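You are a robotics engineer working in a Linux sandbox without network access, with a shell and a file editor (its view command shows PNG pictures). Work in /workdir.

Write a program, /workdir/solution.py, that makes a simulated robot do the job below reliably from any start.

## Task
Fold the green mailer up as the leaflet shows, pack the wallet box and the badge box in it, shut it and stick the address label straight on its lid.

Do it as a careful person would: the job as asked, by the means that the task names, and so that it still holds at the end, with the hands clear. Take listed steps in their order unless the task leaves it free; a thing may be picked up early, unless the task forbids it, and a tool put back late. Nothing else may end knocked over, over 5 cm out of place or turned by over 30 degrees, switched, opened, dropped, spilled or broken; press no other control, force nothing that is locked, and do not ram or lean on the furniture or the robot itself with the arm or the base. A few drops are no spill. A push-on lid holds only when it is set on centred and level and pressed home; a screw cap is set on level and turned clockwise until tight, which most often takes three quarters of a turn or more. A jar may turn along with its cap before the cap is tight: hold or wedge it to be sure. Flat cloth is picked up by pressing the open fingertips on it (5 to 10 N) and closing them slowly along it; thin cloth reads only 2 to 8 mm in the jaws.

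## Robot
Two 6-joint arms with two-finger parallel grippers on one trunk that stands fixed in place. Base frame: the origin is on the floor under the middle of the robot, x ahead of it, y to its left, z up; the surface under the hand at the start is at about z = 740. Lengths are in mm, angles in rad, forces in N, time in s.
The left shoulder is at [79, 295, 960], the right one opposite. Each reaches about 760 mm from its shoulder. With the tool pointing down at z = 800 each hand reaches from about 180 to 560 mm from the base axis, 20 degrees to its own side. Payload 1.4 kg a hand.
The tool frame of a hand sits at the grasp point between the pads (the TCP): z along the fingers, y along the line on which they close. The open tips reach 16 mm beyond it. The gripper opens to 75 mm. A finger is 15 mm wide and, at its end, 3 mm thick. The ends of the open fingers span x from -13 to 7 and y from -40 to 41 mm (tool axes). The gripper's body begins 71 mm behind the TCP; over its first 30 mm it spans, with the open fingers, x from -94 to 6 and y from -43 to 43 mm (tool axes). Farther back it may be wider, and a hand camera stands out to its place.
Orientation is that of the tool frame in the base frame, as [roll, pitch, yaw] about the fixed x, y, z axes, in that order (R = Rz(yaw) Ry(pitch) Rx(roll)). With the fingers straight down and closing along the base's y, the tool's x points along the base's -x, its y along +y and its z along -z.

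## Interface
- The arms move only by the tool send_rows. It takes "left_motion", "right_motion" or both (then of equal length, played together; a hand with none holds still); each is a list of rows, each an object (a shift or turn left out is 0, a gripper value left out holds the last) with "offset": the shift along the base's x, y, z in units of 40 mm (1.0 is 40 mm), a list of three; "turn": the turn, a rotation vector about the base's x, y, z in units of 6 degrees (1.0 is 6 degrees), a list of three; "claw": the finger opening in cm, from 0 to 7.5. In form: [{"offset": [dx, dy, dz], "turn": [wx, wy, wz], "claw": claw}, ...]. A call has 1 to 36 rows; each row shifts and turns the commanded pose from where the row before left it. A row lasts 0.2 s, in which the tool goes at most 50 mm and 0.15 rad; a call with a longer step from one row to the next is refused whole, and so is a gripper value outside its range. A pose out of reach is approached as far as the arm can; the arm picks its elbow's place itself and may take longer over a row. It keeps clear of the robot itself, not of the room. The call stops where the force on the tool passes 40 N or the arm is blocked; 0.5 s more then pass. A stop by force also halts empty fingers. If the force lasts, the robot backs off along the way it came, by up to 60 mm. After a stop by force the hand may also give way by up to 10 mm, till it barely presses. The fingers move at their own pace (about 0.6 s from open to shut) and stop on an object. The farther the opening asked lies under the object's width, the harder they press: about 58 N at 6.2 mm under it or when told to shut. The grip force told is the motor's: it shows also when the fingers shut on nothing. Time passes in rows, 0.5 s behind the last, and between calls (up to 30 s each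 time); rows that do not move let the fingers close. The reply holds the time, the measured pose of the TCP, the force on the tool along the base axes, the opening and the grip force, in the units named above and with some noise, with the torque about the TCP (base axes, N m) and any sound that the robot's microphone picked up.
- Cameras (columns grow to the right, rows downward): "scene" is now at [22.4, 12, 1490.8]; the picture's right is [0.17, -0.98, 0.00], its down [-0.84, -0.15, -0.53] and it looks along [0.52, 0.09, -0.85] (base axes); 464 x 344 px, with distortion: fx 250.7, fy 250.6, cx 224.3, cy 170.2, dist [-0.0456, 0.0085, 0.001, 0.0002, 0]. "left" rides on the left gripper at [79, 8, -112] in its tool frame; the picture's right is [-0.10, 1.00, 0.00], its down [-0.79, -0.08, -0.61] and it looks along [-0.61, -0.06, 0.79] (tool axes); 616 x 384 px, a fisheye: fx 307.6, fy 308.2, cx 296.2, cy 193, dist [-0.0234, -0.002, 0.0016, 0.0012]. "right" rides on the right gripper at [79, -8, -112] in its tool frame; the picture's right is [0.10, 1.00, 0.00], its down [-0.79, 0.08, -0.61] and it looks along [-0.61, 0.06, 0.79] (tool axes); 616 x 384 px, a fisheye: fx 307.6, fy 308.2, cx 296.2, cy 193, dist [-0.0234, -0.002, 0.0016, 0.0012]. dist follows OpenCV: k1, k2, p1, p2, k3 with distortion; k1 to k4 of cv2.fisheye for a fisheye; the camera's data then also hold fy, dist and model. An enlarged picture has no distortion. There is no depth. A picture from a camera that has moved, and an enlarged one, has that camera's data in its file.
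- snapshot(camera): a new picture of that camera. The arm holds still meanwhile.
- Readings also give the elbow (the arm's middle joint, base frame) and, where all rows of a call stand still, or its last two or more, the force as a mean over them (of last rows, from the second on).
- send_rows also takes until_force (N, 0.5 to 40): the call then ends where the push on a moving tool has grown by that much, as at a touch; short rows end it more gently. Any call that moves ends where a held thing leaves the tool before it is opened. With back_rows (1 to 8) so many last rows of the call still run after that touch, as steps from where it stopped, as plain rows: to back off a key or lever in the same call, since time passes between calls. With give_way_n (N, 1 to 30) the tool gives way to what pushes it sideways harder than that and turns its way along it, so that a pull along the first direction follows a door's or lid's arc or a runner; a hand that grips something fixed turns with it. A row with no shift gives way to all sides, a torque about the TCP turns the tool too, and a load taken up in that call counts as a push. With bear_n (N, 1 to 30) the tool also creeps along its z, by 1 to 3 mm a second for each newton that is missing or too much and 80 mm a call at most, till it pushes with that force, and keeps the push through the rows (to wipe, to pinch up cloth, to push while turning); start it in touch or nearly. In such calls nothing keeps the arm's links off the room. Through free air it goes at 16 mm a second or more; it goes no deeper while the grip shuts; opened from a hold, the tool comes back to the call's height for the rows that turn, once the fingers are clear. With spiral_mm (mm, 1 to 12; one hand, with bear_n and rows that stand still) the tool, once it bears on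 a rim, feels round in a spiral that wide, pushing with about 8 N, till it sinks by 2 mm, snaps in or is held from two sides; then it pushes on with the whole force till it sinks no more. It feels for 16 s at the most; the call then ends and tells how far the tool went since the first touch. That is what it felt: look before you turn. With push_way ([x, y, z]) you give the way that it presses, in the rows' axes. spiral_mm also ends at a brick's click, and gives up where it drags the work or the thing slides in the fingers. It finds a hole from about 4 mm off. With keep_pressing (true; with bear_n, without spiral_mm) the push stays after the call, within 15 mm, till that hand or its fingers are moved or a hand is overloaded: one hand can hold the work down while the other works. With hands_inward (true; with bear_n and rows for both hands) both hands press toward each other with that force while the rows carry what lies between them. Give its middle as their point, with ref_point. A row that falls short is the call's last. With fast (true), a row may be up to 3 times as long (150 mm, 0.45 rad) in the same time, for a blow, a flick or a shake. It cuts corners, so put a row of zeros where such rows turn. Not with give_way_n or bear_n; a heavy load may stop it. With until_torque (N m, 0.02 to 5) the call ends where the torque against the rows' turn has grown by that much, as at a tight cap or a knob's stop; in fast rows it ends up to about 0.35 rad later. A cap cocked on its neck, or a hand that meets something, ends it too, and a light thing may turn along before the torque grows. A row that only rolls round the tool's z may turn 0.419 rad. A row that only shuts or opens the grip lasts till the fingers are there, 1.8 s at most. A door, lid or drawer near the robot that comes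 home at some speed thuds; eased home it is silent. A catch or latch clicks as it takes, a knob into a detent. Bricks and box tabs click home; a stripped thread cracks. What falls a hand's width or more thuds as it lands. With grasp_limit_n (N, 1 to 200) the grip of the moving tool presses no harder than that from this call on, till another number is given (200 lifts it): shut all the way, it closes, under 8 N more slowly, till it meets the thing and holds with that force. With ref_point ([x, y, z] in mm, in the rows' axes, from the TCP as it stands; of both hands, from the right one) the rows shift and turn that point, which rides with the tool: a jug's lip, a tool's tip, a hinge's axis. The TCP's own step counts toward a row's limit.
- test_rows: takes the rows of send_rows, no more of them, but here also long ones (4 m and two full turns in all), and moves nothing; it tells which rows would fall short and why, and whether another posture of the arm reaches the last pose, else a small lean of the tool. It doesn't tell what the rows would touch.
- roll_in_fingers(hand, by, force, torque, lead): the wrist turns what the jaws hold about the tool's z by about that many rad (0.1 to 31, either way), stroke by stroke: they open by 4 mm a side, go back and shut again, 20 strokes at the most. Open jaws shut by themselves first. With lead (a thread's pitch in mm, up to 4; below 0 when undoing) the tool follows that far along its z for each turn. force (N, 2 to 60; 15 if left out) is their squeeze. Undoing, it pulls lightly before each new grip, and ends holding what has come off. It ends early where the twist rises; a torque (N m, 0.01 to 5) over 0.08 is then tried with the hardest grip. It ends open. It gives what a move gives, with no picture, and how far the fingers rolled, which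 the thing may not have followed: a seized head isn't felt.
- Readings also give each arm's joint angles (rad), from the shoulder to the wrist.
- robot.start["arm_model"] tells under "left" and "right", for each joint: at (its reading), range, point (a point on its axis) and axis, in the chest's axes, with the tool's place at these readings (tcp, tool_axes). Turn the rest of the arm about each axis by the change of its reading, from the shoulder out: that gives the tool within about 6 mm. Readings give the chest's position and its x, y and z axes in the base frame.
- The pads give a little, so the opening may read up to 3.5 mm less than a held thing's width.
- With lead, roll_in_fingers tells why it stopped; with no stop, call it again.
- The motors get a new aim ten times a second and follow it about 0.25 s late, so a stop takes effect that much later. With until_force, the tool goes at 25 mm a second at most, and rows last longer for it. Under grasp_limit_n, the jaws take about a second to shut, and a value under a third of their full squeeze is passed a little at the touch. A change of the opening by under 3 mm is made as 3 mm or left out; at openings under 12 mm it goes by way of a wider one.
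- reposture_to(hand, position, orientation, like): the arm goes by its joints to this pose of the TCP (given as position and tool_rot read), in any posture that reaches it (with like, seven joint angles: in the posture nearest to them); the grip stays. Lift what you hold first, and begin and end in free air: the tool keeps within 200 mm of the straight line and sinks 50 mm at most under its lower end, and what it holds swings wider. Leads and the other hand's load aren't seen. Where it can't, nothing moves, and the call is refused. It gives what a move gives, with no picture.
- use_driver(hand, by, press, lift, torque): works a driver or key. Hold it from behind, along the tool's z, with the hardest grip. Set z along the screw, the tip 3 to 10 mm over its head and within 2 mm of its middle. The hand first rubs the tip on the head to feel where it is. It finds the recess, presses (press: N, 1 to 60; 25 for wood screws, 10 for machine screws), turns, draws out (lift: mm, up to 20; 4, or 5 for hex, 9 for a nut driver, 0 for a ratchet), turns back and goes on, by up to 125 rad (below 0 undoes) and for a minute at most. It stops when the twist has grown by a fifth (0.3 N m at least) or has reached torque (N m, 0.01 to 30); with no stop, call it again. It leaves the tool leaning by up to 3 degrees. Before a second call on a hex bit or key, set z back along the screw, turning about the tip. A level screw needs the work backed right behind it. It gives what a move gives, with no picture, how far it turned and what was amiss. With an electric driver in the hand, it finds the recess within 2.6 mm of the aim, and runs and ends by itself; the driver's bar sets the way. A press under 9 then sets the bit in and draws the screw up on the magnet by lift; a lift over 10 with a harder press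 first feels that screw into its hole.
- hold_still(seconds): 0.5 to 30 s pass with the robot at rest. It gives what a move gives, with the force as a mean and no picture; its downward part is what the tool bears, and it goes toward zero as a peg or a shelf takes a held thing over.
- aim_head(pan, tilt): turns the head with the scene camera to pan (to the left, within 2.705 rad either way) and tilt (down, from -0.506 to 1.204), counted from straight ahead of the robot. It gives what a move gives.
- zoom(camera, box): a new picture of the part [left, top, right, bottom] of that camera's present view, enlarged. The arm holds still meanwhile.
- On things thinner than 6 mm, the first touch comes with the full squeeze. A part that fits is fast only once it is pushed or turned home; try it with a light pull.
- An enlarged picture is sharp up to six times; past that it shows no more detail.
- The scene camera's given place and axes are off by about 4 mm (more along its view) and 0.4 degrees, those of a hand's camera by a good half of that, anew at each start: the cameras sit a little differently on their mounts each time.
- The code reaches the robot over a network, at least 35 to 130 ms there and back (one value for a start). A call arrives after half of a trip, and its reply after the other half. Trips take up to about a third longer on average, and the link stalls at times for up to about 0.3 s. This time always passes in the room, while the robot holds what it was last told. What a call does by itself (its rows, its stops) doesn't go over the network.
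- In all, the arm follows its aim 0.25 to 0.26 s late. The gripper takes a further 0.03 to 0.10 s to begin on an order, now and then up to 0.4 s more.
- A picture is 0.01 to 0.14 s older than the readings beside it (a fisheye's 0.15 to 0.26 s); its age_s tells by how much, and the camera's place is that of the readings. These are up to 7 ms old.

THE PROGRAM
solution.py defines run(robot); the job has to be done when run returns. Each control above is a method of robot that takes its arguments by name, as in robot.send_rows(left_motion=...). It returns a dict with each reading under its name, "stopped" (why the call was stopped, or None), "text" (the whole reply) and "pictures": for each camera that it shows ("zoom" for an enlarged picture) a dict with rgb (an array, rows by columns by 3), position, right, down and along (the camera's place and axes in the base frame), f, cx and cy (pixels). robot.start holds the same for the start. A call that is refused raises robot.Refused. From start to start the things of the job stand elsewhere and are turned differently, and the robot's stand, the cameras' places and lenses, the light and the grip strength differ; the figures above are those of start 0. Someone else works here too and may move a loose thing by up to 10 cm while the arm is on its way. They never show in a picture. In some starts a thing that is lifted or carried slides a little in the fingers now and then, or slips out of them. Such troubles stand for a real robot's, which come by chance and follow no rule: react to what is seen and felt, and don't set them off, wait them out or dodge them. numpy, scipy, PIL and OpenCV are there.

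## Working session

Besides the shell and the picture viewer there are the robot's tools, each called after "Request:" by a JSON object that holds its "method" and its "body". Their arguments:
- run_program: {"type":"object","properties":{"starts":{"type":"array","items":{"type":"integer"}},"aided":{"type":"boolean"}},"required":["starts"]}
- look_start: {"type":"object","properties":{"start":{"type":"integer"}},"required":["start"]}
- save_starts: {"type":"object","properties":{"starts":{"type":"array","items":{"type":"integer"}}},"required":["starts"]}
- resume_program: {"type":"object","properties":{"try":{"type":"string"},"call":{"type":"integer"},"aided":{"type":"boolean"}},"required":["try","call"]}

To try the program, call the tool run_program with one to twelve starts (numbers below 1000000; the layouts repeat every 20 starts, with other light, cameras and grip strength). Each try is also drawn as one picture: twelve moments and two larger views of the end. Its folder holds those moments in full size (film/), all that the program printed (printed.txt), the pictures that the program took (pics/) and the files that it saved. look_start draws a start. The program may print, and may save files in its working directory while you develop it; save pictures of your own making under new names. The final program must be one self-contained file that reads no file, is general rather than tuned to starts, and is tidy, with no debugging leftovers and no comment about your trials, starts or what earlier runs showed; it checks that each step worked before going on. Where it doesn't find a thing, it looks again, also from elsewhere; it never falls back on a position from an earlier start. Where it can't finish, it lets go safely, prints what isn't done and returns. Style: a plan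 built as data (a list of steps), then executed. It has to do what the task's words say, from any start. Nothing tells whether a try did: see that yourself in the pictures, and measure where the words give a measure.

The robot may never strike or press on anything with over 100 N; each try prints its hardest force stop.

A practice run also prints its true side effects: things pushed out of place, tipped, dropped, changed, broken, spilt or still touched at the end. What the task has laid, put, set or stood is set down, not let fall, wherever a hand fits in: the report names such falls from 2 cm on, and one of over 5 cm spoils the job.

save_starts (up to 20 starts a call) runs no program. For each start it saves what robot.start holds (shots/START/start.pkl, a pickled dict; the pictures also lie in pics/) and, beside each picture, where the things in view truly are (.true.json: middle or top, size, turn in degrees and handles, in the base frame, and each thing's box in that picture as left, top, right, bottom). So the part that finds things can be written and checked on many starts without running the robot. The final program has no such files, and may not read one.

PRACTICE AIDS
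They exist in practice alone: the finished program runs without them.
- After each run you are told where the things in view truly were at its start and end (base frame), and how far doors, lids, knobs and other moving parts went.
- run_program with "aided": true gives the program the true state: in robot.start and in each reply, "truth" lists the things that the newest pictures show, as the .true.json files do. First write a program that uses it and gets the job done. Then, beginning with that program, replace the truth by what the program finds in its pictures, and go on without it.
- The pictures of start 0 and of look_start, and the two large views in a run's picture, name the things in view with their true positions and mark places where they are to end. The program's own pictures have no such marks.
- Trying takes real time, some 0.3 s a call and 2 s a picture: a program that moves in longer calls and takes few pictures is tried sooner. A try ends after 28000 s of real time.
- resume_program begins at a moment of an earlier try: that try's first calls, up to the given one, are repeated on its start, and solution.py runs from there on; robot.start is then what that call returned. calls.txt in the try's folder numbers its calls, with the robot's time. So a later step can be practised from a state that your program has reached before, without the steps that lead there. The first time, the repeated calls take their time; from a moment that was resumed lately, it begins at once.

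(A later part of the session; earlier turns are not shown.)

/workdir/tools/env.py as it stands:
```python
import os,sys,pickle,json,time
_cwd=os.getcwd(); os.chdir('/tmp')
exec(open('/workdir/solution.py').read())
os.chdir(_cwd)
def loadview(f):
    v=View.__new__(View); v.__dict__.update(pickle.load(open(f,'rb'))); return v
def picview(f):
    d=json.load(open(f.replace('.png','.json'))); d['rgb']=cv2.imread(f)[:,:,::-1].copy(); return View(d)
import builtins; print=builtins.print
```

```bash
cd /workdir && cat dev/f_pack.py dev/x_dev.py
```

```text
# ---------------------------------------------------------------- packing

def box_routes(start, stops, goal, tilt=0):
    """Poses of a box on its way through some stops to a goal, where it is tilted, for each way round that it can turn."""
    places = np.array([start[:3, 3], *stops, goal[:3, 3]])
    lengths = np.linalg.norm(np.diff(places, axis=0), axis=1)
    places = np.vstack([places[:1]] + [np.linspace(a, b, int(length / 45) + 2)[1:]
                                       for a, b, length in zip(places, places[1:], lengths)])
    gone = np.r_[0, np.linalg.norm(np.diff(places[:, :2], axis=0), axis=1).cumsum()]
    shares = np.minimum(gone / max(gone[-1] - 150, gone[-1] / 2, 1), 1)
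    least = wrap(yaw_of(goal) - yaw_of(start), 180)
    return [pose(places, turn(goal[:3, 0], shares * tilt) @ turn(UP, yaw_of(start) + shares * by))
            for by in (least, least - 180 * np.sign(least))]


def plan_carry(hands, name, routes):
    """The ease of the best grasp and route for a box, and the tool's poses along it."""
    width = GOODS[name][1]
    rots = np.concatenate([turn((0, 1, 0), face * np.arange(-30, 51, 10)) @ pointing(face=(face, 0, 0)) for face in (1, -1)])
    grasps = hand_on(rots, (0, 0, 5) + 6 * rots[:, :, 2] * (1, 1, 0))
    options = []
    for route in routes:
        paths = route @ grasps[:, None]
        scores = hands.rate("left", np.concatenate([raised(paths[:, :1], 30), paths], 1),
                            [75, 75] + [width + 4] * (len(route) - 1), touched=(name, "front wall", "back wall", "lid"))
        merits = np.minimum(scores, 0.8) - 0.2 * rots[:, 2, 2] - 0.01 * len(options)
        options.append((merits.max(), scores[merits.argmax()], paths[merits.argmax()]))
    return max(options, key=lambda option: option[0])[1:]


def carry_box(hands, name, path):
    """Take a box across its width, carry it low and set it down. If it meets something, put it back."""
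    rig, arm, width = hands.rig, hands.arms["left"], GOODS[name][1]

    def check_grip():
        if abs(arm.width - width) > 5:
            raise Trouble(f"the {name} isn't between the fingers")

    grasp = come_over(hands, name, raised(path[0], 30), 75) @ path[0]
    rig.move({"left": [raised(grasp, 22)]}, step=8)
    rig.settle("left", 3, 2)
    rig.move({"left": [grasp, Mark(grasp, 0, rows=7)]}, step=10, grasp_limit_n=16)
    try:
        check_grip()
        rig.move({"left": list(path[1:-2])}, step=16)
        rig.settle("left", 2, 2)
        check_grip()
        rig.move({"left": [path[-2], Mark(path[-1], force=-1.5 * UP)]}, step=8)
    except Trouble:
        if abs(arm.width - width) < 5:
            gone = np.linalg.norm(path[:, :3, 3] - arm.tool()[:3, 3], axis=1).argmin()
            rig.move({"left": [*path[:gone][::-1], path[0], Mark(path[0], 75, rows=5), raised(path[0], 30)]}, step=12)
        raise
    rig.move({"left": [Mark(path[-1], width + 8, rows=4), raised(path[-1], 20), path[-3]]}, step=8)


def pack(hands, name):
    """Lay a box in the middle of the mailer, on top of what is there."""
    m, start = hands.mailer, hands.things[name].frame
    stops = [start[:3, 3] + 28 * UP] + [m.at("base", *p) for p in ((-215, -20, 32), (-160, -20, 76), (0, -8, 76), (0, 5, 48))]
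    score, path = plan_carry(hands, name, box_routes(start, stops, m.place @ pose((0, 13, hands.floor + 7)), 13))
    hands.need(score, f"pack the {name}")
    carry_box(hands, name, path)


# ---------------------------------------------------------------- shutting

def pinch_lid(hands, side, shapes, other):
    """Hold the upright lid by reaching over its flat wing."""
    way = WAY[side]
    fingers = turn(UP, way * np.arange(-10, 61, 10)) @ (-way, 0, 0)
    grasps = np.concatenate([hand((way * 59, y, CARD / 2), fingers, face * np.cross(fingers, UP))
                             for face in (1, -1) for y in (145, 160, 172)])
    paths = np.stack([shapes[0].frames["lid"] @ grasps @ pose((0, 0, -d)) for d in (95, 45, 0, 0)], 1)
    scores = hands.rate(side, paths, [36, 36, 36, 3], shapes[:1] * 3 + [shapes[-4]], ("lid", f"{side} wing"), other)
    hands.need(scores.max(), "hold the lid")
    outside, _, grasp, _ = paths[scores.argmax()]
    hands.travel(side, outside, 36)
    hands.rig.move({side: [grasp, Mark(grasp, 0, rows=5), Mark(grasp, force=-6 * UP, rows=4)]}, step=12, grasp_limit_n=50)
    return [Mark(grasp, rows=3), Mark(grasp, 36, rows=4), outside]


# The front fingertip's way round the crease of a wing or the flap: outward and forward of the crease, the opening,
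# the fold's angle and the push for each 100 mm of crease.
# The flap is folded less far, as it is its spring against the front wall that keeps the lid shut.
TAB_IN = [(38, 10, 10, 20, 2.6), (35, 20, 14, 37, 3), (27, 29, 28, 55, 2.8), (14, 35, 42, 73, 2.2), (0, 36, 46, 93, 2)]
WING_HOME = [(-20, 33, 43, 123, 1.8), (-38, 31, 39, 140, 1.5), (-38, 27, 30, 150, 0), (-38, 65, 72, 100, 0), (30, 65, 72, 90, 0)]
FLAP_HOME = [(-14, 35, 45, 113, 1.8), (-16, 34, 42, 116, 1), (-16, 65, 72, 90, 0), (45, 65, 72, 70, 0)]


def fold_tab(hands, side, tab):
    """Funnel a wing or the flap between the jaws, one finger behind the lid, and squeeze it toward the lid."""
    m, rig, holder = hands.mailer.folded({"lid": min(hands.mailer.angles["lid"], 6)}), hands.rig, OTHER[side]
    _, _, at, out = PANELS[tab]
    start, along, length = m.angles[tab], np.cross(out, UP), 1.5 if tab == "flap" else 0.9
    first = [(*(turn(UP, start) @ (r, -off, 0))[:2], 10, start, 0) for r, off in ((60, 30), (38, 14))]
    moments = np.array(first + [moment for moment in TAB_IN if moment[3] > start + 8]
                       + (FLAP_HOME if tab == "flap" else WING_HOME))
    shapes, widths = [m.folded({tab: angle}) for angle in moments[:, 3]], moments[:, 2]
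    # A wing is pushed near the lid's own crease, and a little farther than its own way, as the lid gives.
    shift = (WAY[side] * 15, 0, 0) if tab == "flap" else (0, -8, 0) + np.outer(4 * (moments[:, 3] < 80), UP)
    places = carry(m.frames["lid"], at + shift + moments[:, :2] @ (out, UP))
    fingers = turn(UP, np.arange(-45, 46, 7.5)) @ -out
    rots = m.frames["lid"][:3, :3] @ np.concatenate([turn(along, slant) @ pointing(fingers, face * np.cross(fingers, UP))
                                                     for slant in (0, -12, 12) for face in (1, -1)])
    forward = rots[:, None, :, 1] * np.sign(rots[:, None, :, 1] @ m.way(UP, "lid"))[..., None]
    paths = holding(rots[:, None], TIP, places - forward * widths[:, None] / 2)
    scores = hands.rate(side, paths, widths, shapes, (tab, "lid"))
    best = (np.minimum(scores, 1.1) - np.linspace(0, 0.15, len(scores))).argmax()
    hands.need(scores[best], f"fold the {tab}")
    filled = filling(hands.arms[side], paths[best], 45)
    hands.draw_back(side)
    if tab == "flap":
        leave = pinch_lid(hands, holder, shapes, filled)
    else:
        hold, room = hands.find_hold(holder, [(0, 2), (-20, 2), (20, 2)], shapes, filled)
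        hands.need(room, "hold the mailer down")
        hands.press(holder, hold, 11)
        leave = [Mark(hold.tool, rows=2), raised(hold.tool, 25)]
    marks = [Mark(tool, width, shape.way(UP, tab) * push * length, gradual=True)
             for tool, width, shape, push in zip(paths[best], widths, shapes, moments[:, 4])]
    hands.travel(side, marks[0].tool, widths[0])
    rig.follow({side: marks[1:-3]}, most=7 if tab == "flap" else 4, slips=2, grasp_limit_n=15)
    rig.move({side: [marks[-3]._replace(rows=4)]}, slips=2)
    rig.wait(12)
    rig.move({side: [marks[-2]._replace(rows=5), marks[-1]]}, step=10, slips=2)
    hands.mailer = shapes[-1]
    hands.draw_back(side)
    rig.move({holder: leave}, step=15)


def side_holds(mailer, side, outward=80):
    """Poses in which the open fingertips stand on the top of a side wall, clear of the lid's way."""
    way = WAY[side]
    return np.array([holding(mailer.place[:3, :3] @ turn((0, 1, 0), way * lean) @ pointing(face=(-way, 0, 0)),
                             (7, 0, 16), mailer.at("base", way * outward, 0, WALL + 5 * np.tan(np.radians(lean))))
                     for lean in (15, 22, 30)])


# The jaws astride the lid's front edge: the angles of lid and flap, the hand's tilt, the opening, and the two pushes.
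LID_OVER = [(15, 75, 0, 75, 1.5, 0), (30, 75, 0, 75, 2, 0), (45, 75, 0, 75, 2.3, 0), (60, 75, -5, 75, 2.5, 0),
            (70, 75, -5, 75, 3, 0), (79, 70, -5, 75, 3, 0), (62, 75, -5, 75, 0, 0), (44, 75, -5, 75, 0, 0)]
LID_IN = [(44, 75, 7, 75, 0, 0), (44, 90, 8, 56, 0, 1), (45, 117, 11, 35, 1.5, 2.4), (52, 117, 17, 35, 2.4, 2.4),
          (58, 117, 23, 35, 2.6, 2.4), (63, 117, 28, 35, 2.6, 2.4), (69, 117, 32, 35, 2.6, 2.4),
          (74, 100, 16, 50, 2.6, 0), (80, 92, 5, 75, 3, 0), (87, 90, 3, 75, 3, 0)]


def plan_lid(hands, side, moments):
    m, way, holder = hands.mailer, WAY[side], OTHER[side]
    moments = np.array([(min(m.angles["lid"], 50), m.angles["flap"], 0, 75, 0, 0)] * 3 + moments)
    shapes, widths = [m.folded({"lid": lid, "flap": flap}) for lid, flap in moments[:, :2]], moments[:, 3]
    offs, lifts = np.r_[8, 8, 2, np.zeros(len(moments) - 3)], np.r_[50, np.zeros(len(moments) - 1)]
    paths = []
    for x in (0, 20):
        places = np.array([shape.at("lid", way * x, 180, -off) + lift * UP for shape, off, lift in zip(shapes, offs, lifts)])
        for lean in range(0, 51, 10):
            for face in (1, -1):
                rots = m.place[:3, :3] @ turn((1, 0, 0), moments[:, 2]) @ turn((0, 1, 0), way * lean) @ pointing(face=(face, 0, 0))
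                back = rots[:, :, 1] * np.sign(rots[:, :, 1] @ m.way((0, 1, 0)))[:, None]
                paths.append(holding(rots, TIP, places - back * widths[:, None] / 2 - 5.5 * np.sin(np.radians(lean)) * rots[:, :, 2]))
    paths, holds, options = np.array(paths), side_holds(m, holder), []
    rooms = hands.rate(holder, np.stack([raised(holds, 25), holds, holds, holds], 1), 50, [m, *shapes[2::len(shapes) // 3][:3]],
                       (*closed_side(holder), f"{holder} wing", "lid"))
    for index, (hold, room) in enumerate(zip(holds, rooms)):
        scores = hands.rate(side, paths, widths, shapes, ("lid", "flap"), filling(hands.arms[holder], hold, 50))
        best = (np.minimum(scores, 1) - np.linspace(0, 0.1, len(scores))).argmax()
        options.append((min(scores[best], room, 0.9), -index, paths[best]))
    score, index, path = max(options, key=lambda option: option[:2])
    marks = [Mark(tool, width, on_lid * shape.way(UP, "lid") + on_flap * shape.way(UP, "flap"), gradual=True)
             for tool, shape, (_, _, _, width, on_lid, on_flap) in zip(path, shapes, moments)]
    return score, side, -index, marks


def astride_lid(hands, moments):
    """Hold the mailer by a side wall and set the other hand astride the lid's edge. Gives that hand and its marks."""
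    score, side, index, marks = max((plan_lid(hands, side, moments) for side in SIDES), key=lambda option: option[0])
    hands.need(score, "lower the lid")
    holder = OTHER[side]
    hands.draw_back(side)
    for outward in (78, 74, 70):
        hands.press(holder, Mark(side_holds(hands.mailer, holder, outward)[index], 50), 15)
        if hands.arms[holder].miss()[2] < 4:
            break
        hands.let_go(holder, 45)
    hands.travel(side, marks[0].tool, 75)
    hands.rig.settle(side, 2.5, 2)
    hands.rig.move({side: marks[1:3]}, step=10)
    return side, marks[3:]


def bend_lid(hands):
    """Bend the lid down with its flap outside the front wall, so that it comes to rest with the flap just above that."""
    m = hands.mailer
    side, marks = astride_lid(hands, [moment for moment in LID_OVER if moment[0] > min(m.angles["lid"] + 5, 43)])
    hands.rig.move({side: marks[:-2]}, step=8)
    hands.rig.wait(10)
    hands.rig.move({side: [*marks[-2:], raised(marks[-1].tool, 50)]}, step=10)
    hands.mailer = m.folded({"lid": 48, "left wing": 89, "right wing": 89})


def tuck_lid(hands):
    """Lower the lid with one fingertip while the other holds the flap in, so that it passes inside the front wall."""
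    side, marks = astride_lid(hands, LID_IN)
    hands.rig.move({side: marks[:3]}, step=5, slips=2, grasp_limit_n=12)
    hands.rig.follow({side: marks[3:-3]}, every_way=True, slips=2)
    hands.rig.move({side: [*marks[-3:], marks[-1]._replace(force=-14 * UP, rows=6)]}, step=6, slips=2)
    hands.rig.wait(10)
    hands.mailer = hands.mailer.folded({"lid": 80, "flap": 95})


def press_lid(hands):
    """Press the lid home near its front edge, which wedges its flap behind the front wall."""
    m = hands.mailer
    shut = m.folded({"lid": 90, "flap": 90})
    rots = ROTATIONS[ROTATIONS[:, 2, 2] < -0.8]
    paths = np.stack([hand_on(rots, place) for place in (m.at("lid", 0, 185, 0) + 20 * UP, shut.at("lid", 0, 185, 0))], 1)
    merits = {side: np.minimum(hands.rate(side, paths, 0, [m, shut], ("lid", "flap")), 1) - 2 * rots[:, 2, 2] for side in SIDES}
    side = max(SIDES, key=lambda side: merits[side].max())
    above, down = paths[merits[side].argmax()]
    hands.need(merits[side].max() + 2 * down[2, 2], "press the lid home")
    force = min(22, strongest(hands.arms[side], down))
    hands.travel(side, above)
    hands.rig.move({side: [Mark(down, force=-2 * UP, rows=4), Mark(down, force=-force * UP, rows=4)]}, step=8)
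    hands.rig.wait(10)
    hands.rig.move({side: [Mark(down, rows=10), Mark(raised(down, 10), rows=10), raised(down, 40)]}, step=8)
    hands.mailer, hands.floor = shut, WALL

FINE=[False]
_move=Rig.move
def _logged(rig,paths,step=30.0,slips=0,**o):
    o['slips']=slips
    fr=sys._getframe(1); tag=fr.f_code.co_name
    n=len(next(iter(paths.values())))
    groups=[{s:p[i:i+1] for s,p in paths.items()} for i in range(n)] if FINE[0] and tag not in('travel','press','let_go') else [paths]
    for g in groups:
        try: _move(rig,g,step,**o)
        finally:
            for s in g:
                if tag not in('travel','let_go','press') or np.linalg.norm(rig.arms[s].miss())>9: brief(rig,s,tag)
Rig.move=_logged
_last=['']
def brief(rig,side,tag):
    a=rig.arms[side]; F=inv(HANDS[0].mailer.place) if HANDS else np.eye(4); R=F[:3,:3]; I=lambda v:','.join(str(int(round(x))) for x in v)
    now=set(re.sub(r'\.\d','',rig.robot.angles()).replace(', ',',').replace('] ',']').split()); d=' '.join(sorted(now-set(_last[0]))); _last[0]=now
    log(rig.robot.calls,tag[:5],side[0],I(carry(F,a.tip())),'m'+I(R@a.miss()),'f'+I(R@a.push()),f'w{a.width:.0f}',d)
import re
HANDS=[]
_need=Hands.need
def need(h,score,what):
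    if type(h) is Hands: log('  need',what,round(float(score),2))
    _need(h,score,what)
Hands.need=need
TN={n:n for n in PANELS}|{'flap':'tuck flap','left wing':'left lid wing','right wing':'right lid wing'}
short=lambda n:''.join(w[0] for w in n.split()).upper()
PICS=[]
_best=Fit.best
def best(f,shifts):
    r=_best(f,shifts); PICS.append((f.view,r[0],r[1])); return r
Fit.best=best
def seen(h,tag,c0,m=None):
    R=h.rig.robot; t=R.truth
    tr={n:t[TN[n]]['now'] for n in PANELS if 'now' in t.get(TN[n],{}) and t[TN[n]]['call']>c0}
    m=t.get('green mailer',{})
    old=getattr(h,'_ang',{}); h._ang=dict(h.mailer.angles)
    log(tag,' '.join(f"{short(n)}={a:.0f}"+(f"({tr[n]:.0f})" if n in tr and abs(tr[n]-a)>3 else '' if n in tr else '?') for n,a in h.mailer.angles.items() if abs(a-old.get(n,0))>3 or abs(tr.get(n,a)-a)>10),h.mailer.place[:2,3].round(),round(yaw_of(h.mailer.place)),m.get('centre'),m.get('yaw'),'fit',','.join(f'{p[1]*1000:.0f}' for p in PICS))
    if PICS:
        v=PICS[-1][0]; v.mailer=(h.mailer.place,h.mailer.angles); keep(v,f'{R.calls:03d}{tag}')
    PICS.clear()
def wrap_look(f,tag):
    def g(h,*a):
        c0=h.rig.robot.calls
        try: f(h,*a)
        finally: seen(h,tag,c0)
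    return g
look=wrap_look(look,'SEEN'); look_at_lid=wrap_look(look_at_lid,'LID')
def off(h,name,place,per=180):
    t=h.rig.robot.truth.get(name)
    log('AT',name,place[:2,3].round(),round(yaw_of(place)),t and (place[:2,3]-t['centre'][:2]).round(),t and round(wrap(yaw_of(place)-t['yaw'],per),1),t and t['tilt'])
_fb=find_box
def find_box(h,n): _fb(h,n); off(h,n,h.things[n].frame)
_fl=find_label
def find_label(h): _fl(h); off(h,'address label',h.label,360)
_co=come_over
def come_over(h,n,tool,claw):
    if type(h) is not Hands: return _co(h,n,tool,claw)
    c=h.rig.robot.calls; _l=h.rig.look
    def lk(cam): v=_l(cam); keep(v,f'{c:03d}over'); return v
    h.rig.look=lk
    try: d=_co(h,n,tool,claw)
    finally: del h.rig.look
    log('  over',gap(h.things[n].frame,d@h.things[n].frame)*[1,1,1,57,57,57]); return d
_drag=drag
def drag(h,goal):
    if type(h) is Hands: log('  DRAG to',goal[:2,3].round(),round(yaw_of(goal)))
    _drag(h,goal)
_attempt=attempt
STOP=[None]; PLAN=[]
def attempt(h,step):
    R=h.rig.robot
    if STOP[0] and STOP[0] in step.what: raise Trouble('STOP')
    if h.mailer is not None: HANDS[:]=[h]; h.left_groups=len(PLAN); save(f'{R.calls:03d}',rig=h.rig,hands=h)
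    log('==',R.calls,step.what,f"t{R.last.get('clock',0):.0f} cpu{time.process_time():.0f}")
    ok=_attempt(h,step)
    if step.what.startswith('find'): log('edges',h.near,h.left,'leaflet',h.things['leaflet'].frame[:2,3],round(yaw_of(h.things['leaflet'].frame))); keep(h.rig.scene,'scene')
    if 'pack' in step.what or 'label' in step.what:
        n='address label' if 'label' in step.what else step.act[1]; t=R.truth.get(n); M=R.truth.get('green mailer')
        if t and M: log('  IN',n,carry(inv(flat(*M['centre'][:2],M['yaw'])),t['centre']),wrap(t['yaw']-M['yaw'],180),t['tilt'],t['foot_top_z'])
    return ok
def print(*a): log('PRINT',*a); sys.stdout.write(' '.join(map(str,a))[:150]+'\n')
def go(robot,path=None,stop=None,fine=False):
    STOP[0]=stop; FINE[0]=fine; PLAN[:]=make_plan()
    h=resume(robot,path) if path else Hands(Rig(Spy(robot)))
    if path: del PLAN[:-h.left_groups]
    try: execute(h,PLAN); print('DONE')
    except (Trouble,robot.Refused) as t: h.clear(); print('STOPPED',t)
    except Exception as e: log(traceback.format_exc()); print('CRASH',repr(e))
    h.left_groups=len(PLAN); save(f'{h.rig.robot.calls:03d}x',rig=h.rig,hands=h)
    if PLAN: away(h)
def store(h,name): save(name,rig=h.rig,hands=h)
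def resume(robot,path):
    d=restore(robot,path); rig=d['rig']
    for s,a in rig.arms.items():
        if not hasattr(a,'wanted'):
            j=a.chain(np.zeros(6))[1]; a.shoulder=np.r_[j[0,:2],j[1,2]]; a.wanted=np.zeros(3); a.claw=a.width
    for s,a in rig.arms.items(): a.adrift=getattr(a,'adrift',False); a.posture=list(robot.start[s+'_joint angles'])
    if not hasattr(rig,'head_error'):
        P=inv(rig.scene_error)@rig.scene.pose; rig.scene.told=P; rig.scene.camera='scene'; rig.head_error=inv(P)@rig.scene.pose; rig.pan=0
    h=d.get('hands') or Hands(rig,Mailer(d['blank'])); HANDS[:]=[h]
    h.latched=getattr(h,'latched',set(n for s in SIDES if h.mailer.angles[s+' outer wall']>80 for n in (*closed_side(s),'front wall','back wall'))); h.mailer=h.mailer.folded(dict.fromkeys(h.latched,89)); h.room=AMPLE; h.pinch=getattr(h,'pinch',None); h.floor=getattr(h,'floor',CARD); h.near=getattr(h,'near',290); h.left=getattr(h,'left',594)
    h.things={n:Solid(s.name,s.frame,s.outline,s.low,s.high) for n,s in h.things.items()}; h.mailer=Mailer(h.mailer.place,h.mailer.angles)
    return h
def true_things(h):
    t=h.rig.robot.truth
    for n in ('wallet box','badge box','label feeder'):
        if n in t: x=t[n]; h.things[n]=block(n,flat(*x['centre'][:2],x['yaw']),x['size'])
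def shot(h,name,side=None,pts=None):
    m=h.mailer; pts=carry(m.place,[(-110,-70,0),(-110,70,90),(110,70,0),(110,-70,90)] if pts is None else pts)
    keep(h.rig.zoom(h.rig.scene,pts),name+'_s'); log('  shot',name,h.rig.robot.angles())
    if side: keep(h.rig.look(side),name+'_h')
def variant():
    import fcntl
    with open('/workdir/dev/variant.txt','r+') as f:
        fcntl.flock(f,fcntl.LOCK_EX); w=f.read().split(); f.seek(0); f.truncate(); f.write(' '.join(w[1:] or w))
    log('VARIANT',w[0]); return w[0]
def away(h):
    h.rig.robot.aim_head(pan=2.5,tilt=-0.4)
```

```bash
cd /workdir && cat tools/dry2.py tools/why.py && cat dev/d_hands.py
```

```text
# rehearsals without a robot: python3 tools/dry2.py 'code'
exec(open('/workdir/tools/env.py').read())
st=pickle.load(open(f'/workdir/shots/14/start.pkl','rb'))
class R:
    start=st; calls=0
rig=Rig(R()); rig.scene=None
def H(x,y,yaw=-90,ang={},things={}):
    h=Hands(rig,Mailer(flat(x,y,yaw),ang)); h.latched={n for s in SIDES if ang.get(s+' outer wall',0)>80 for n in squared(s)}; h.near=190; h.left=600; h.things=dict(things)
    for s,a in rig.arms.items(): a.aim=h.home(s); a.width=0; a.wanted=np.zeros(3)
    return h
def why(side,tool,width,solids,touched=(),other=None):
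    a=rig.arms[side]; q,room=a.solve(tool); p=balls(a,tool,width); out=[(room/0.2,'J%d'%(np.minimum(q-a.limits[:,0],a.limits[:,1]-q).argmin()+1))]
    for so in [TOP,*ROBOT,*solids]:
        c=WANTED>1.5; c[:FINGERS]&=so.name not in touched; c[-2:]&=so.name!='robot'
        g=np.where(c,(so.distance(p)-RADII)/(30 if so.name=='robot' else WANTED+1e-9),9); out.append((g.min(),f'{so.name}#{g.argmin()-FINGERS}'))
    if other is not None: out.append((((cdist(other[:,:3],p[COARSE])-other[:,3:]-SHY[COARSE]).min()-8)/16,'other'))
    z=tool[:3,2]
    return f'lean{np.degrees(np.arccos(-z[2])):.0f} az{np.degrees(np.arctan2(-z[0],z[1])):.0f} '+' '.join(f'{n}:{v:.2f}' for v,n in sorted(out)[:2])
RATE=[False]; VERB=[False]
_rate=Hands.rate
def rate(h,side,paths,widths,shapes=None,touched=(),other=None):
    sc=_rate(h,side,paths,widths,shapes,touched,other)
    if RATE[0]:
        b=sc.argmax(); print('  rate',side,b,round(sc[b],2))
        for i,w in enumerate(np.broadcast_to(widths,paths.shape[1])): print('    ',why(side,paths[b,i],w,h.solids(shapes and shapes[i]),touched,other))
    return sc
Hands.rate=rate
_nd=Hands.need
def nd(h,s,w):
    if VERB[0]: print('   need',w,round(float(s),2))
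    _nd(h,s,w)
Hands.need=nd
import builtins; print=builtins.print
STEPS={s.what:s for g in make_plan() for s in g}
EARS=[f"{s} {e} ear" for s in SIDES for e in ('front','back')]
def closed_(s): return dict.fromkeys(side_walls(s)+['front wall','back wall',f'{s} front ear',f'{s} back ear'],89)
AFTER={'crease the front wall':{'front wall':23},'crease the left wing':{'left wing':21},'stand the back wall up':{'back wall':77,'left wing':10},
 'stand the front wall up':{'front wall':82,'left front ear':10},**{f'fold the {e} in':{e:77} for e in EARS},
 **{f'crease the {s} inner wall':{f'{s} inner wall':16} for s in SIDES},**{f'close the {s} side':closed_(s) for s in SIDES},
 'fold the flap':{'flap':70},'fold the left wing':{'left wing':87},'fold the right wing':{'right wing':87},'bend the lid down':{'lid':52},'tuck the flap in':{'lid':73,'flap':100},'press the lid home':{'lid':90,'flap':89}}
def state(what):
    ang={}; floor=CARD
    for w in STEPS:
        if w==what: break
        ang|=AFTER.get(w,{}); floor+=18*w.startswith('pack')
    return ang,(WALL if ang.get('lid',0)>80 else floor)
def room(what,x,y,yaw,things={},extra={},label=None):
    ang,fl=state(what); h=H(x,y,yaw,ang|extra,things); h.floor=fl; h.label=label
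    return Rehearsal(h,h.mailer.place).room_for(*STEPS[what].act)
def chart(what,xs=(300,335,370,405,440),ys=(-30,15,60),yaws=(-105,-90,-75),**k):
    t=time.time(); print(what)
    for y in ys: print(f' y{y:4d} ',' | '.join(' '.join(f'{max(-9,min(9,int(10*room(what,x,y,yaw,**k)))):2d}' for x in xs) for yaw in yaws))
    print(f'   {(time.time()-t)/len(xs)/len(ys)/len(yaws):.1f}s each')
LAY=[l.split() for l in """433 -249 -88 420 78 -69 583 266 429 450
452 -255 -61 314 115 -77 412 325 558 371
243 -499 -51 255 -146 -81 357 123 496 209
512 -269 -122 290 157 -114 346 336 511 352
368 -330 -119 284 62 -70 232 290 345 283
329 -351 -79 334 62 -57 323 293 627 306
499 -291 -106 367 -3 -54 578 182 296 269
529 -138 -94 311 195 -82 584 301 470 484
551 -137 -67 450 162 -56 477 414 601 297
446 -307 -52 286 32 -118 440 195 556 253
536 -343 -79 395 98 -80 462 361 577 192
551 -385 -122 314 54 -83 418 272 516 305
628 -310 -73 448 3 -117 444 290 615 301
316 -344 -80 303 -37 -111 372 220 234 401
511 -311 -75 406 57 -88 450 349 563 351
389 -404 -69 342 -30 -109 243 250 469 300
406 -373 -111 437 49 -114 462 264 647 156
489 -280 -124 338 -30 -52 487 214 380 363
407 -346 -126 297 59 -92 376 331 503 321
399 -271 -119 259 60 -118 283 255 442 365""".split('\n')]
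LAY=np.array(LAY,float)
def feeder(n):
    L=flat(*LAY[n,:3],815); return L,block('feeder',L@pose((0,40,-75)),np.add(FEEDER,(14,14,0)))
exec(sys.argv[1])
VERB[0]=True
def rate2(h,side,paths,widths,shapes=None,touched=(),other=None):
    sc=_rate(h,side,paths,widths,shapes,touched,other); b=sc.argmax()
    w=[why(side,paths[b,i],w,h.solids(shapes and shapes[i]),touched,other) for i,w in enumerate(np.broadcast_to(widths,paths.shape[1]))]
    k=np.argsort([float(re.search(r':(-?[\d.]+)',x)[1]) for x in w])[:3]
    print('  rate',side,round(sc[b],2),[(int(i),w[i]) for i in k]); return sc
Hands.rate=rate2


# ---------------------------------------------------------------- the hands at work

ROTATIONS = all_rotations()
OTHER = {"left": "right", "right": "left"}
ENOUGH = 0.05


class Stage(NamedTuple):
    """A moment of a push: where the fingertips are, the way they push, and the mailer's shape then."""
    tip: np.ndarray
    way: np.ndarray
    mailer: Mailer
    touched: tuple = ()
    fit: object = None


class Hands:
    """Finds poses and ways for the hands that keep clear of what is on the table."""

    def __init__(self, rig, mailer=None):
        self.rig, self.arms, self.mailer, self.things = rig, rig.arms, mailer, {}
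        self.floor, self.room, self.latched = CARD, AMPLE, set()
        self.near = self.left = self.label = self.pinch = None

    def need(self, room, what):
        self.room = min(self.room, room)
        if room < ENOUGH:
            raise Trouble(f"there is no room to {what}")

    def solids(self, mailer=None):
        mailer, things = mailer or self.mailer, list(self.things.values())
        if mailer is None:
            return things
        return mailer.solids() + [block("base", mailer.place @ pose((0, 12, 0)), (85, 52, self.floor))] * (self.floor > CARD) + things

    def filled(self, side):
        arm = self.arms[side]
        return filling(arm, arm.aim, arm.width)

    def home(self, side):
        return hand((265, 455 * self.arms[side].sign, 960))

    def travel(self, side, goal, claw=0.0):
        """Through free air to a pose, by way of poses above the start and the goal if need be."""
        arm = self.arms[side]
        stops = [arm.aim, goal, self.home(side)]
        for end in (arm.aim, goal):
            stops += [raised(end, h) for h in (40, 90, 160)] + [end @ pose((0, 0, -d)) for d in (40, 90)]
            stops += [pose(d) @ end for d in ((0, 80 * arm.sign, 30), (-60, 0, 50), (0, 130 * arm.sign, 120))]
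        stops += [hand((x, y * arm.sign, z), (lean, -lean * arm.sign, -1), (-1, arm.sign, 0))
                  for x, y, z, lean in ((300, 220, 920, 0.2), (330, 120, 1000, 0.6), (430, 280, 920, 0.5))]
        q, room = arm.solve(np.array(stops))
        q = q[(room > 0.08) | (np.arange(len(q)) < 2)]
        solids, other = self.solids(), self.filled(OTHER[side])

        def toll(first, second, count):
            tools = arm.forward(np.linspace(q[first], q[second], count, axis=1))[0]
            scores = np.minimum(*[ease(arm, tools, width, solids, other=other) for width in (claw, arm.width)]).clip(-2)
            lengths = np.linalg.norm(np.diff(carry(tools, TIP), axis=1), axis=-1).sum(1)
            lengths += 60 * np.abs(q[first] - q[second]).max(1)
            narrows = (scores[:, [0, -1]].min(1) - scores.min(1)) * (scores.min(1) < 1.3)
            return 40 + lengths * (1 + 30 * np.exp(-4 * scores).mean(1)) + 1500 * narrows

        costs, checked = np.zeros((len(q), len(q))), set()
        costs[np.triu_indices(len(q), 1)] = toll(*np.triu_indices(len(q), 1), 7)
        while True:
            before, route = dijkstra(costs, directed=False, indices=1, return_predecessors=True)[1], [0]
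            while route[-1] != 1:
                route.append(before[route[-1]])
            fresh = {tuple(sorted(leg)) for leg in zip(route, route[1:])} - checked
            if not fresh:
                break
            checked |= fresh
            first, second = np.array(list(fresh)).T
            costs[first, second] = toll(first, second, 50)
        marks = []
        for a, b in zip(q[route], q[route[1:]]):
            count = int(np.abs(b - a).max() / 0.085) + 2
            marks += [Mark(tool) for tool in arm.forward(np.linspace(a, b, count)[1:])[0]]
            marks.append(marks[-1])
        marks[len(marks) // 3] = marks[len(marks) // 3]._replace(claw=claw)
        arm.load = np.zeros(6)
        self.rig.move({side: marks}, step=45)
        arm.learn_friction()

    def draw_back(self, *sides):
        for side in sides or SIDES:
            if np.linalg.norm(gap(self.arms[side].aim, self.home(side))[:3]) > 30:
                self.travel(side, self.home(side))

    def clear(self, upset=False):
        """Let go of the mailer and take both hands out of the way. After an upset, any hand may still hold it."""
        for side in sorted(SIDES, key=lambda side: np.linalg.norm(self.arms[side].wanted)) * 3:
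            arm = self.arms[side]
            try:
                if arm.tip()[2] < TABLE + 190 and (upset or np.linalg.norm(arm.wanted) > 0.5):
                    keeps = not upset or arm.width > 60 or (side == "right" and self.pinch)
                    loose = Mark(arm.tool(), None if keeps else min(arm.width + 22, 75), rows=3)
                    self.rig.move({side: [loose, arm.tool() @ pose((0, 0, -45))]}, step=12)
                self.draw_back(side)
            except Trouble:
                upset = True
        for side in SIDES:
            if self.arms[side].adrift:
                self.rig.anchor(side)

    def rate(self, side, paths, widths, shapes=None, touched=(), other=None):
        """The least ease along each of several paths (paths by moments)."""
        q, room = self.arms[side].solve(paths)
        scores = np.minimum(np.minimum(room.min(1) / 0.2, (1.2 - np.abs(np.diff(q, axis=1)).max((1, 2))) / 0.3), AMPLE)
        for i, width in enumerate(np.broadcast_to(widths, paths.shape[1])):
            left = scores > -0.3
            scores[left] = np.minimum(scores[left], ease(
                self.arms[side], paths[left, i], width, self.solids(shapes and shapes[i]), touched, True, other))
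        return scores

    def lay_out(self, side, stages, other=None):
        """Poses in which the shut fingertips go through the stages, and the least ease among them."""
        tools, scores = [], []
        for stage in stages:
            reach = np.abs(stage.way @ ROTATIONS[:, :, :2]) @ (5.5, 2.5)
            tools.append(holding(ROTATIONS, TIP, stage.tip - reach[:, None] * stage.way))
            fits = np.minimum(stage.fit(ROTATIONS), AMPLE) if stage.fit else np.full(len(ROTATIONS), AMPLE)
            fits[fits > -0.5] = np.minimum(fits[fits > -0.5], ease(
                self.arms[side], tools[-1][fits > -0.5], 0, self.solids(stage.mailer), stage.touched, True, other))
            scores.append(fits)
        chain, least = thread(np.array(scores), ROTATIONS)
        return np.array(tools)[np.arange(len(chain)), chain], least

    def find_hold(self, side, spots, shapes, other, width=0):
        """The best pose in which to press on one of some spots of the blank, and its ease.

        With a width, the two fingertips press side by side, so that the blank can't turn about them."""
        rots = ROTATIONS[ROTATIONS[:, 2, 2] < -0.45]
        if width:
            rots = np.concatenate([self.mailer.place[:3, :3] @ turn(UP, yaw) @ turn((0, 1, 0), np.arange(-50, 51, 10))
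                                   @ pointing() for yaw in (0, -20, 20, 180, 160, 200)])
        arm, options = self.arms[side], []
        for x, y in spots:
            tools = hand_on(rots, self.mailer.at("base", x, y, self.floor))
            scores = ease(arm, raised(tools, 25), width, self.solids(), tips=True, other=other)
            for solids, others in [([], other)] + [(self.solids(shape), None) for shape in shapes]:
                left = scores > -0.3
                scores[left] = np.minimum(scores[left], ease(arm, tools[left], width, solids, ("base",), True, others))
            merits = np.minimum(scores, 1.3) - 0.4 * rots[:, 2, 2] - 0.04 * len(options)
            options.append((merits.max(), Mark(tools[merits.argmax()], width), scores[merits.argmax()]))
            if merits.max() > 1.55:
                break
        return max(options, key=lambda option: option[0])[1:]

    def press(self, side, hold, force=24.0):
        """Set the fingertips down and bear on them."""
        self.travel(side, raised(hold.tool, 25), hold.claw)
        self.bear(side, hold.tool, force)

    def bear(self, side, tool, force):
        force = min(force, strongest(self.arms[side], tool))
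        self.rig.move({side: [raised(tool, 6), Mark(tool, force=-2 * UP, rows=2),
                              Mark(tool, force=-force * UP, rows=5)]}, step=8)

    def let_go(self, side, height=25):
        arm = self.arms[side]
        self.rig.move({side: [Mark(arm.tool(), rows=2), raised(arm.tool(), height)]}, step=12)


class Idle:
    """A rig that only pretends to move, and sees nothing."""

    def __init__(self, rig):
        self.arms, self.scene, self.heard = copy.deepcopy(rig.arms), rig.scene, ""

    def move(self, paths, *_, **__):
        for side, path in paths.items():
            arm = self.arms[side]
            for mark in (mark if isinstance(mark, Mark) else Mark(mark) for mark in path):
                arm.aim, arm.wanted = mark.tool, np.asarray(mark.force, float)
                arm.width = arm.width if mark.claw is None else mark.claw

    def wait(self, *_):
        pass

    def look(self, *_):
        raise Trouble("nothing is seen in a rehearsal")

    follow, settle, zoom = move, wait, look


class Rehearsal(Hands):
    """Goes through a step with the mailer at some place, moving nothing, to learn how much room it has."""

    def __init__(self, hands, place):
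        vars(self).update(vars(hands), things=dict(hands.things), latched=set(hands.latched), room=AMPLE)
        self.rig, self.mailer = Idle(hands.rig), hands.mailer.moved(place)
        self.arms = self.rig.arms

    def travel(self, side, goal, claw=0.0):
        self.rig.move({side: [Mark(goal, claw)]})

    def room_for(self, act, *args):
        try:
            act(self, *args)
        except Trouble:
            pass
        return self.room


def hand_on(rots, place):
    """Poses in which the shut fingertips rest on a level surface at a place."""
    return holding(rots, TIP, place + (np.abs(rots[..., 2, :2]) @ (5.5, 2.5))[..., None] * UP)
```

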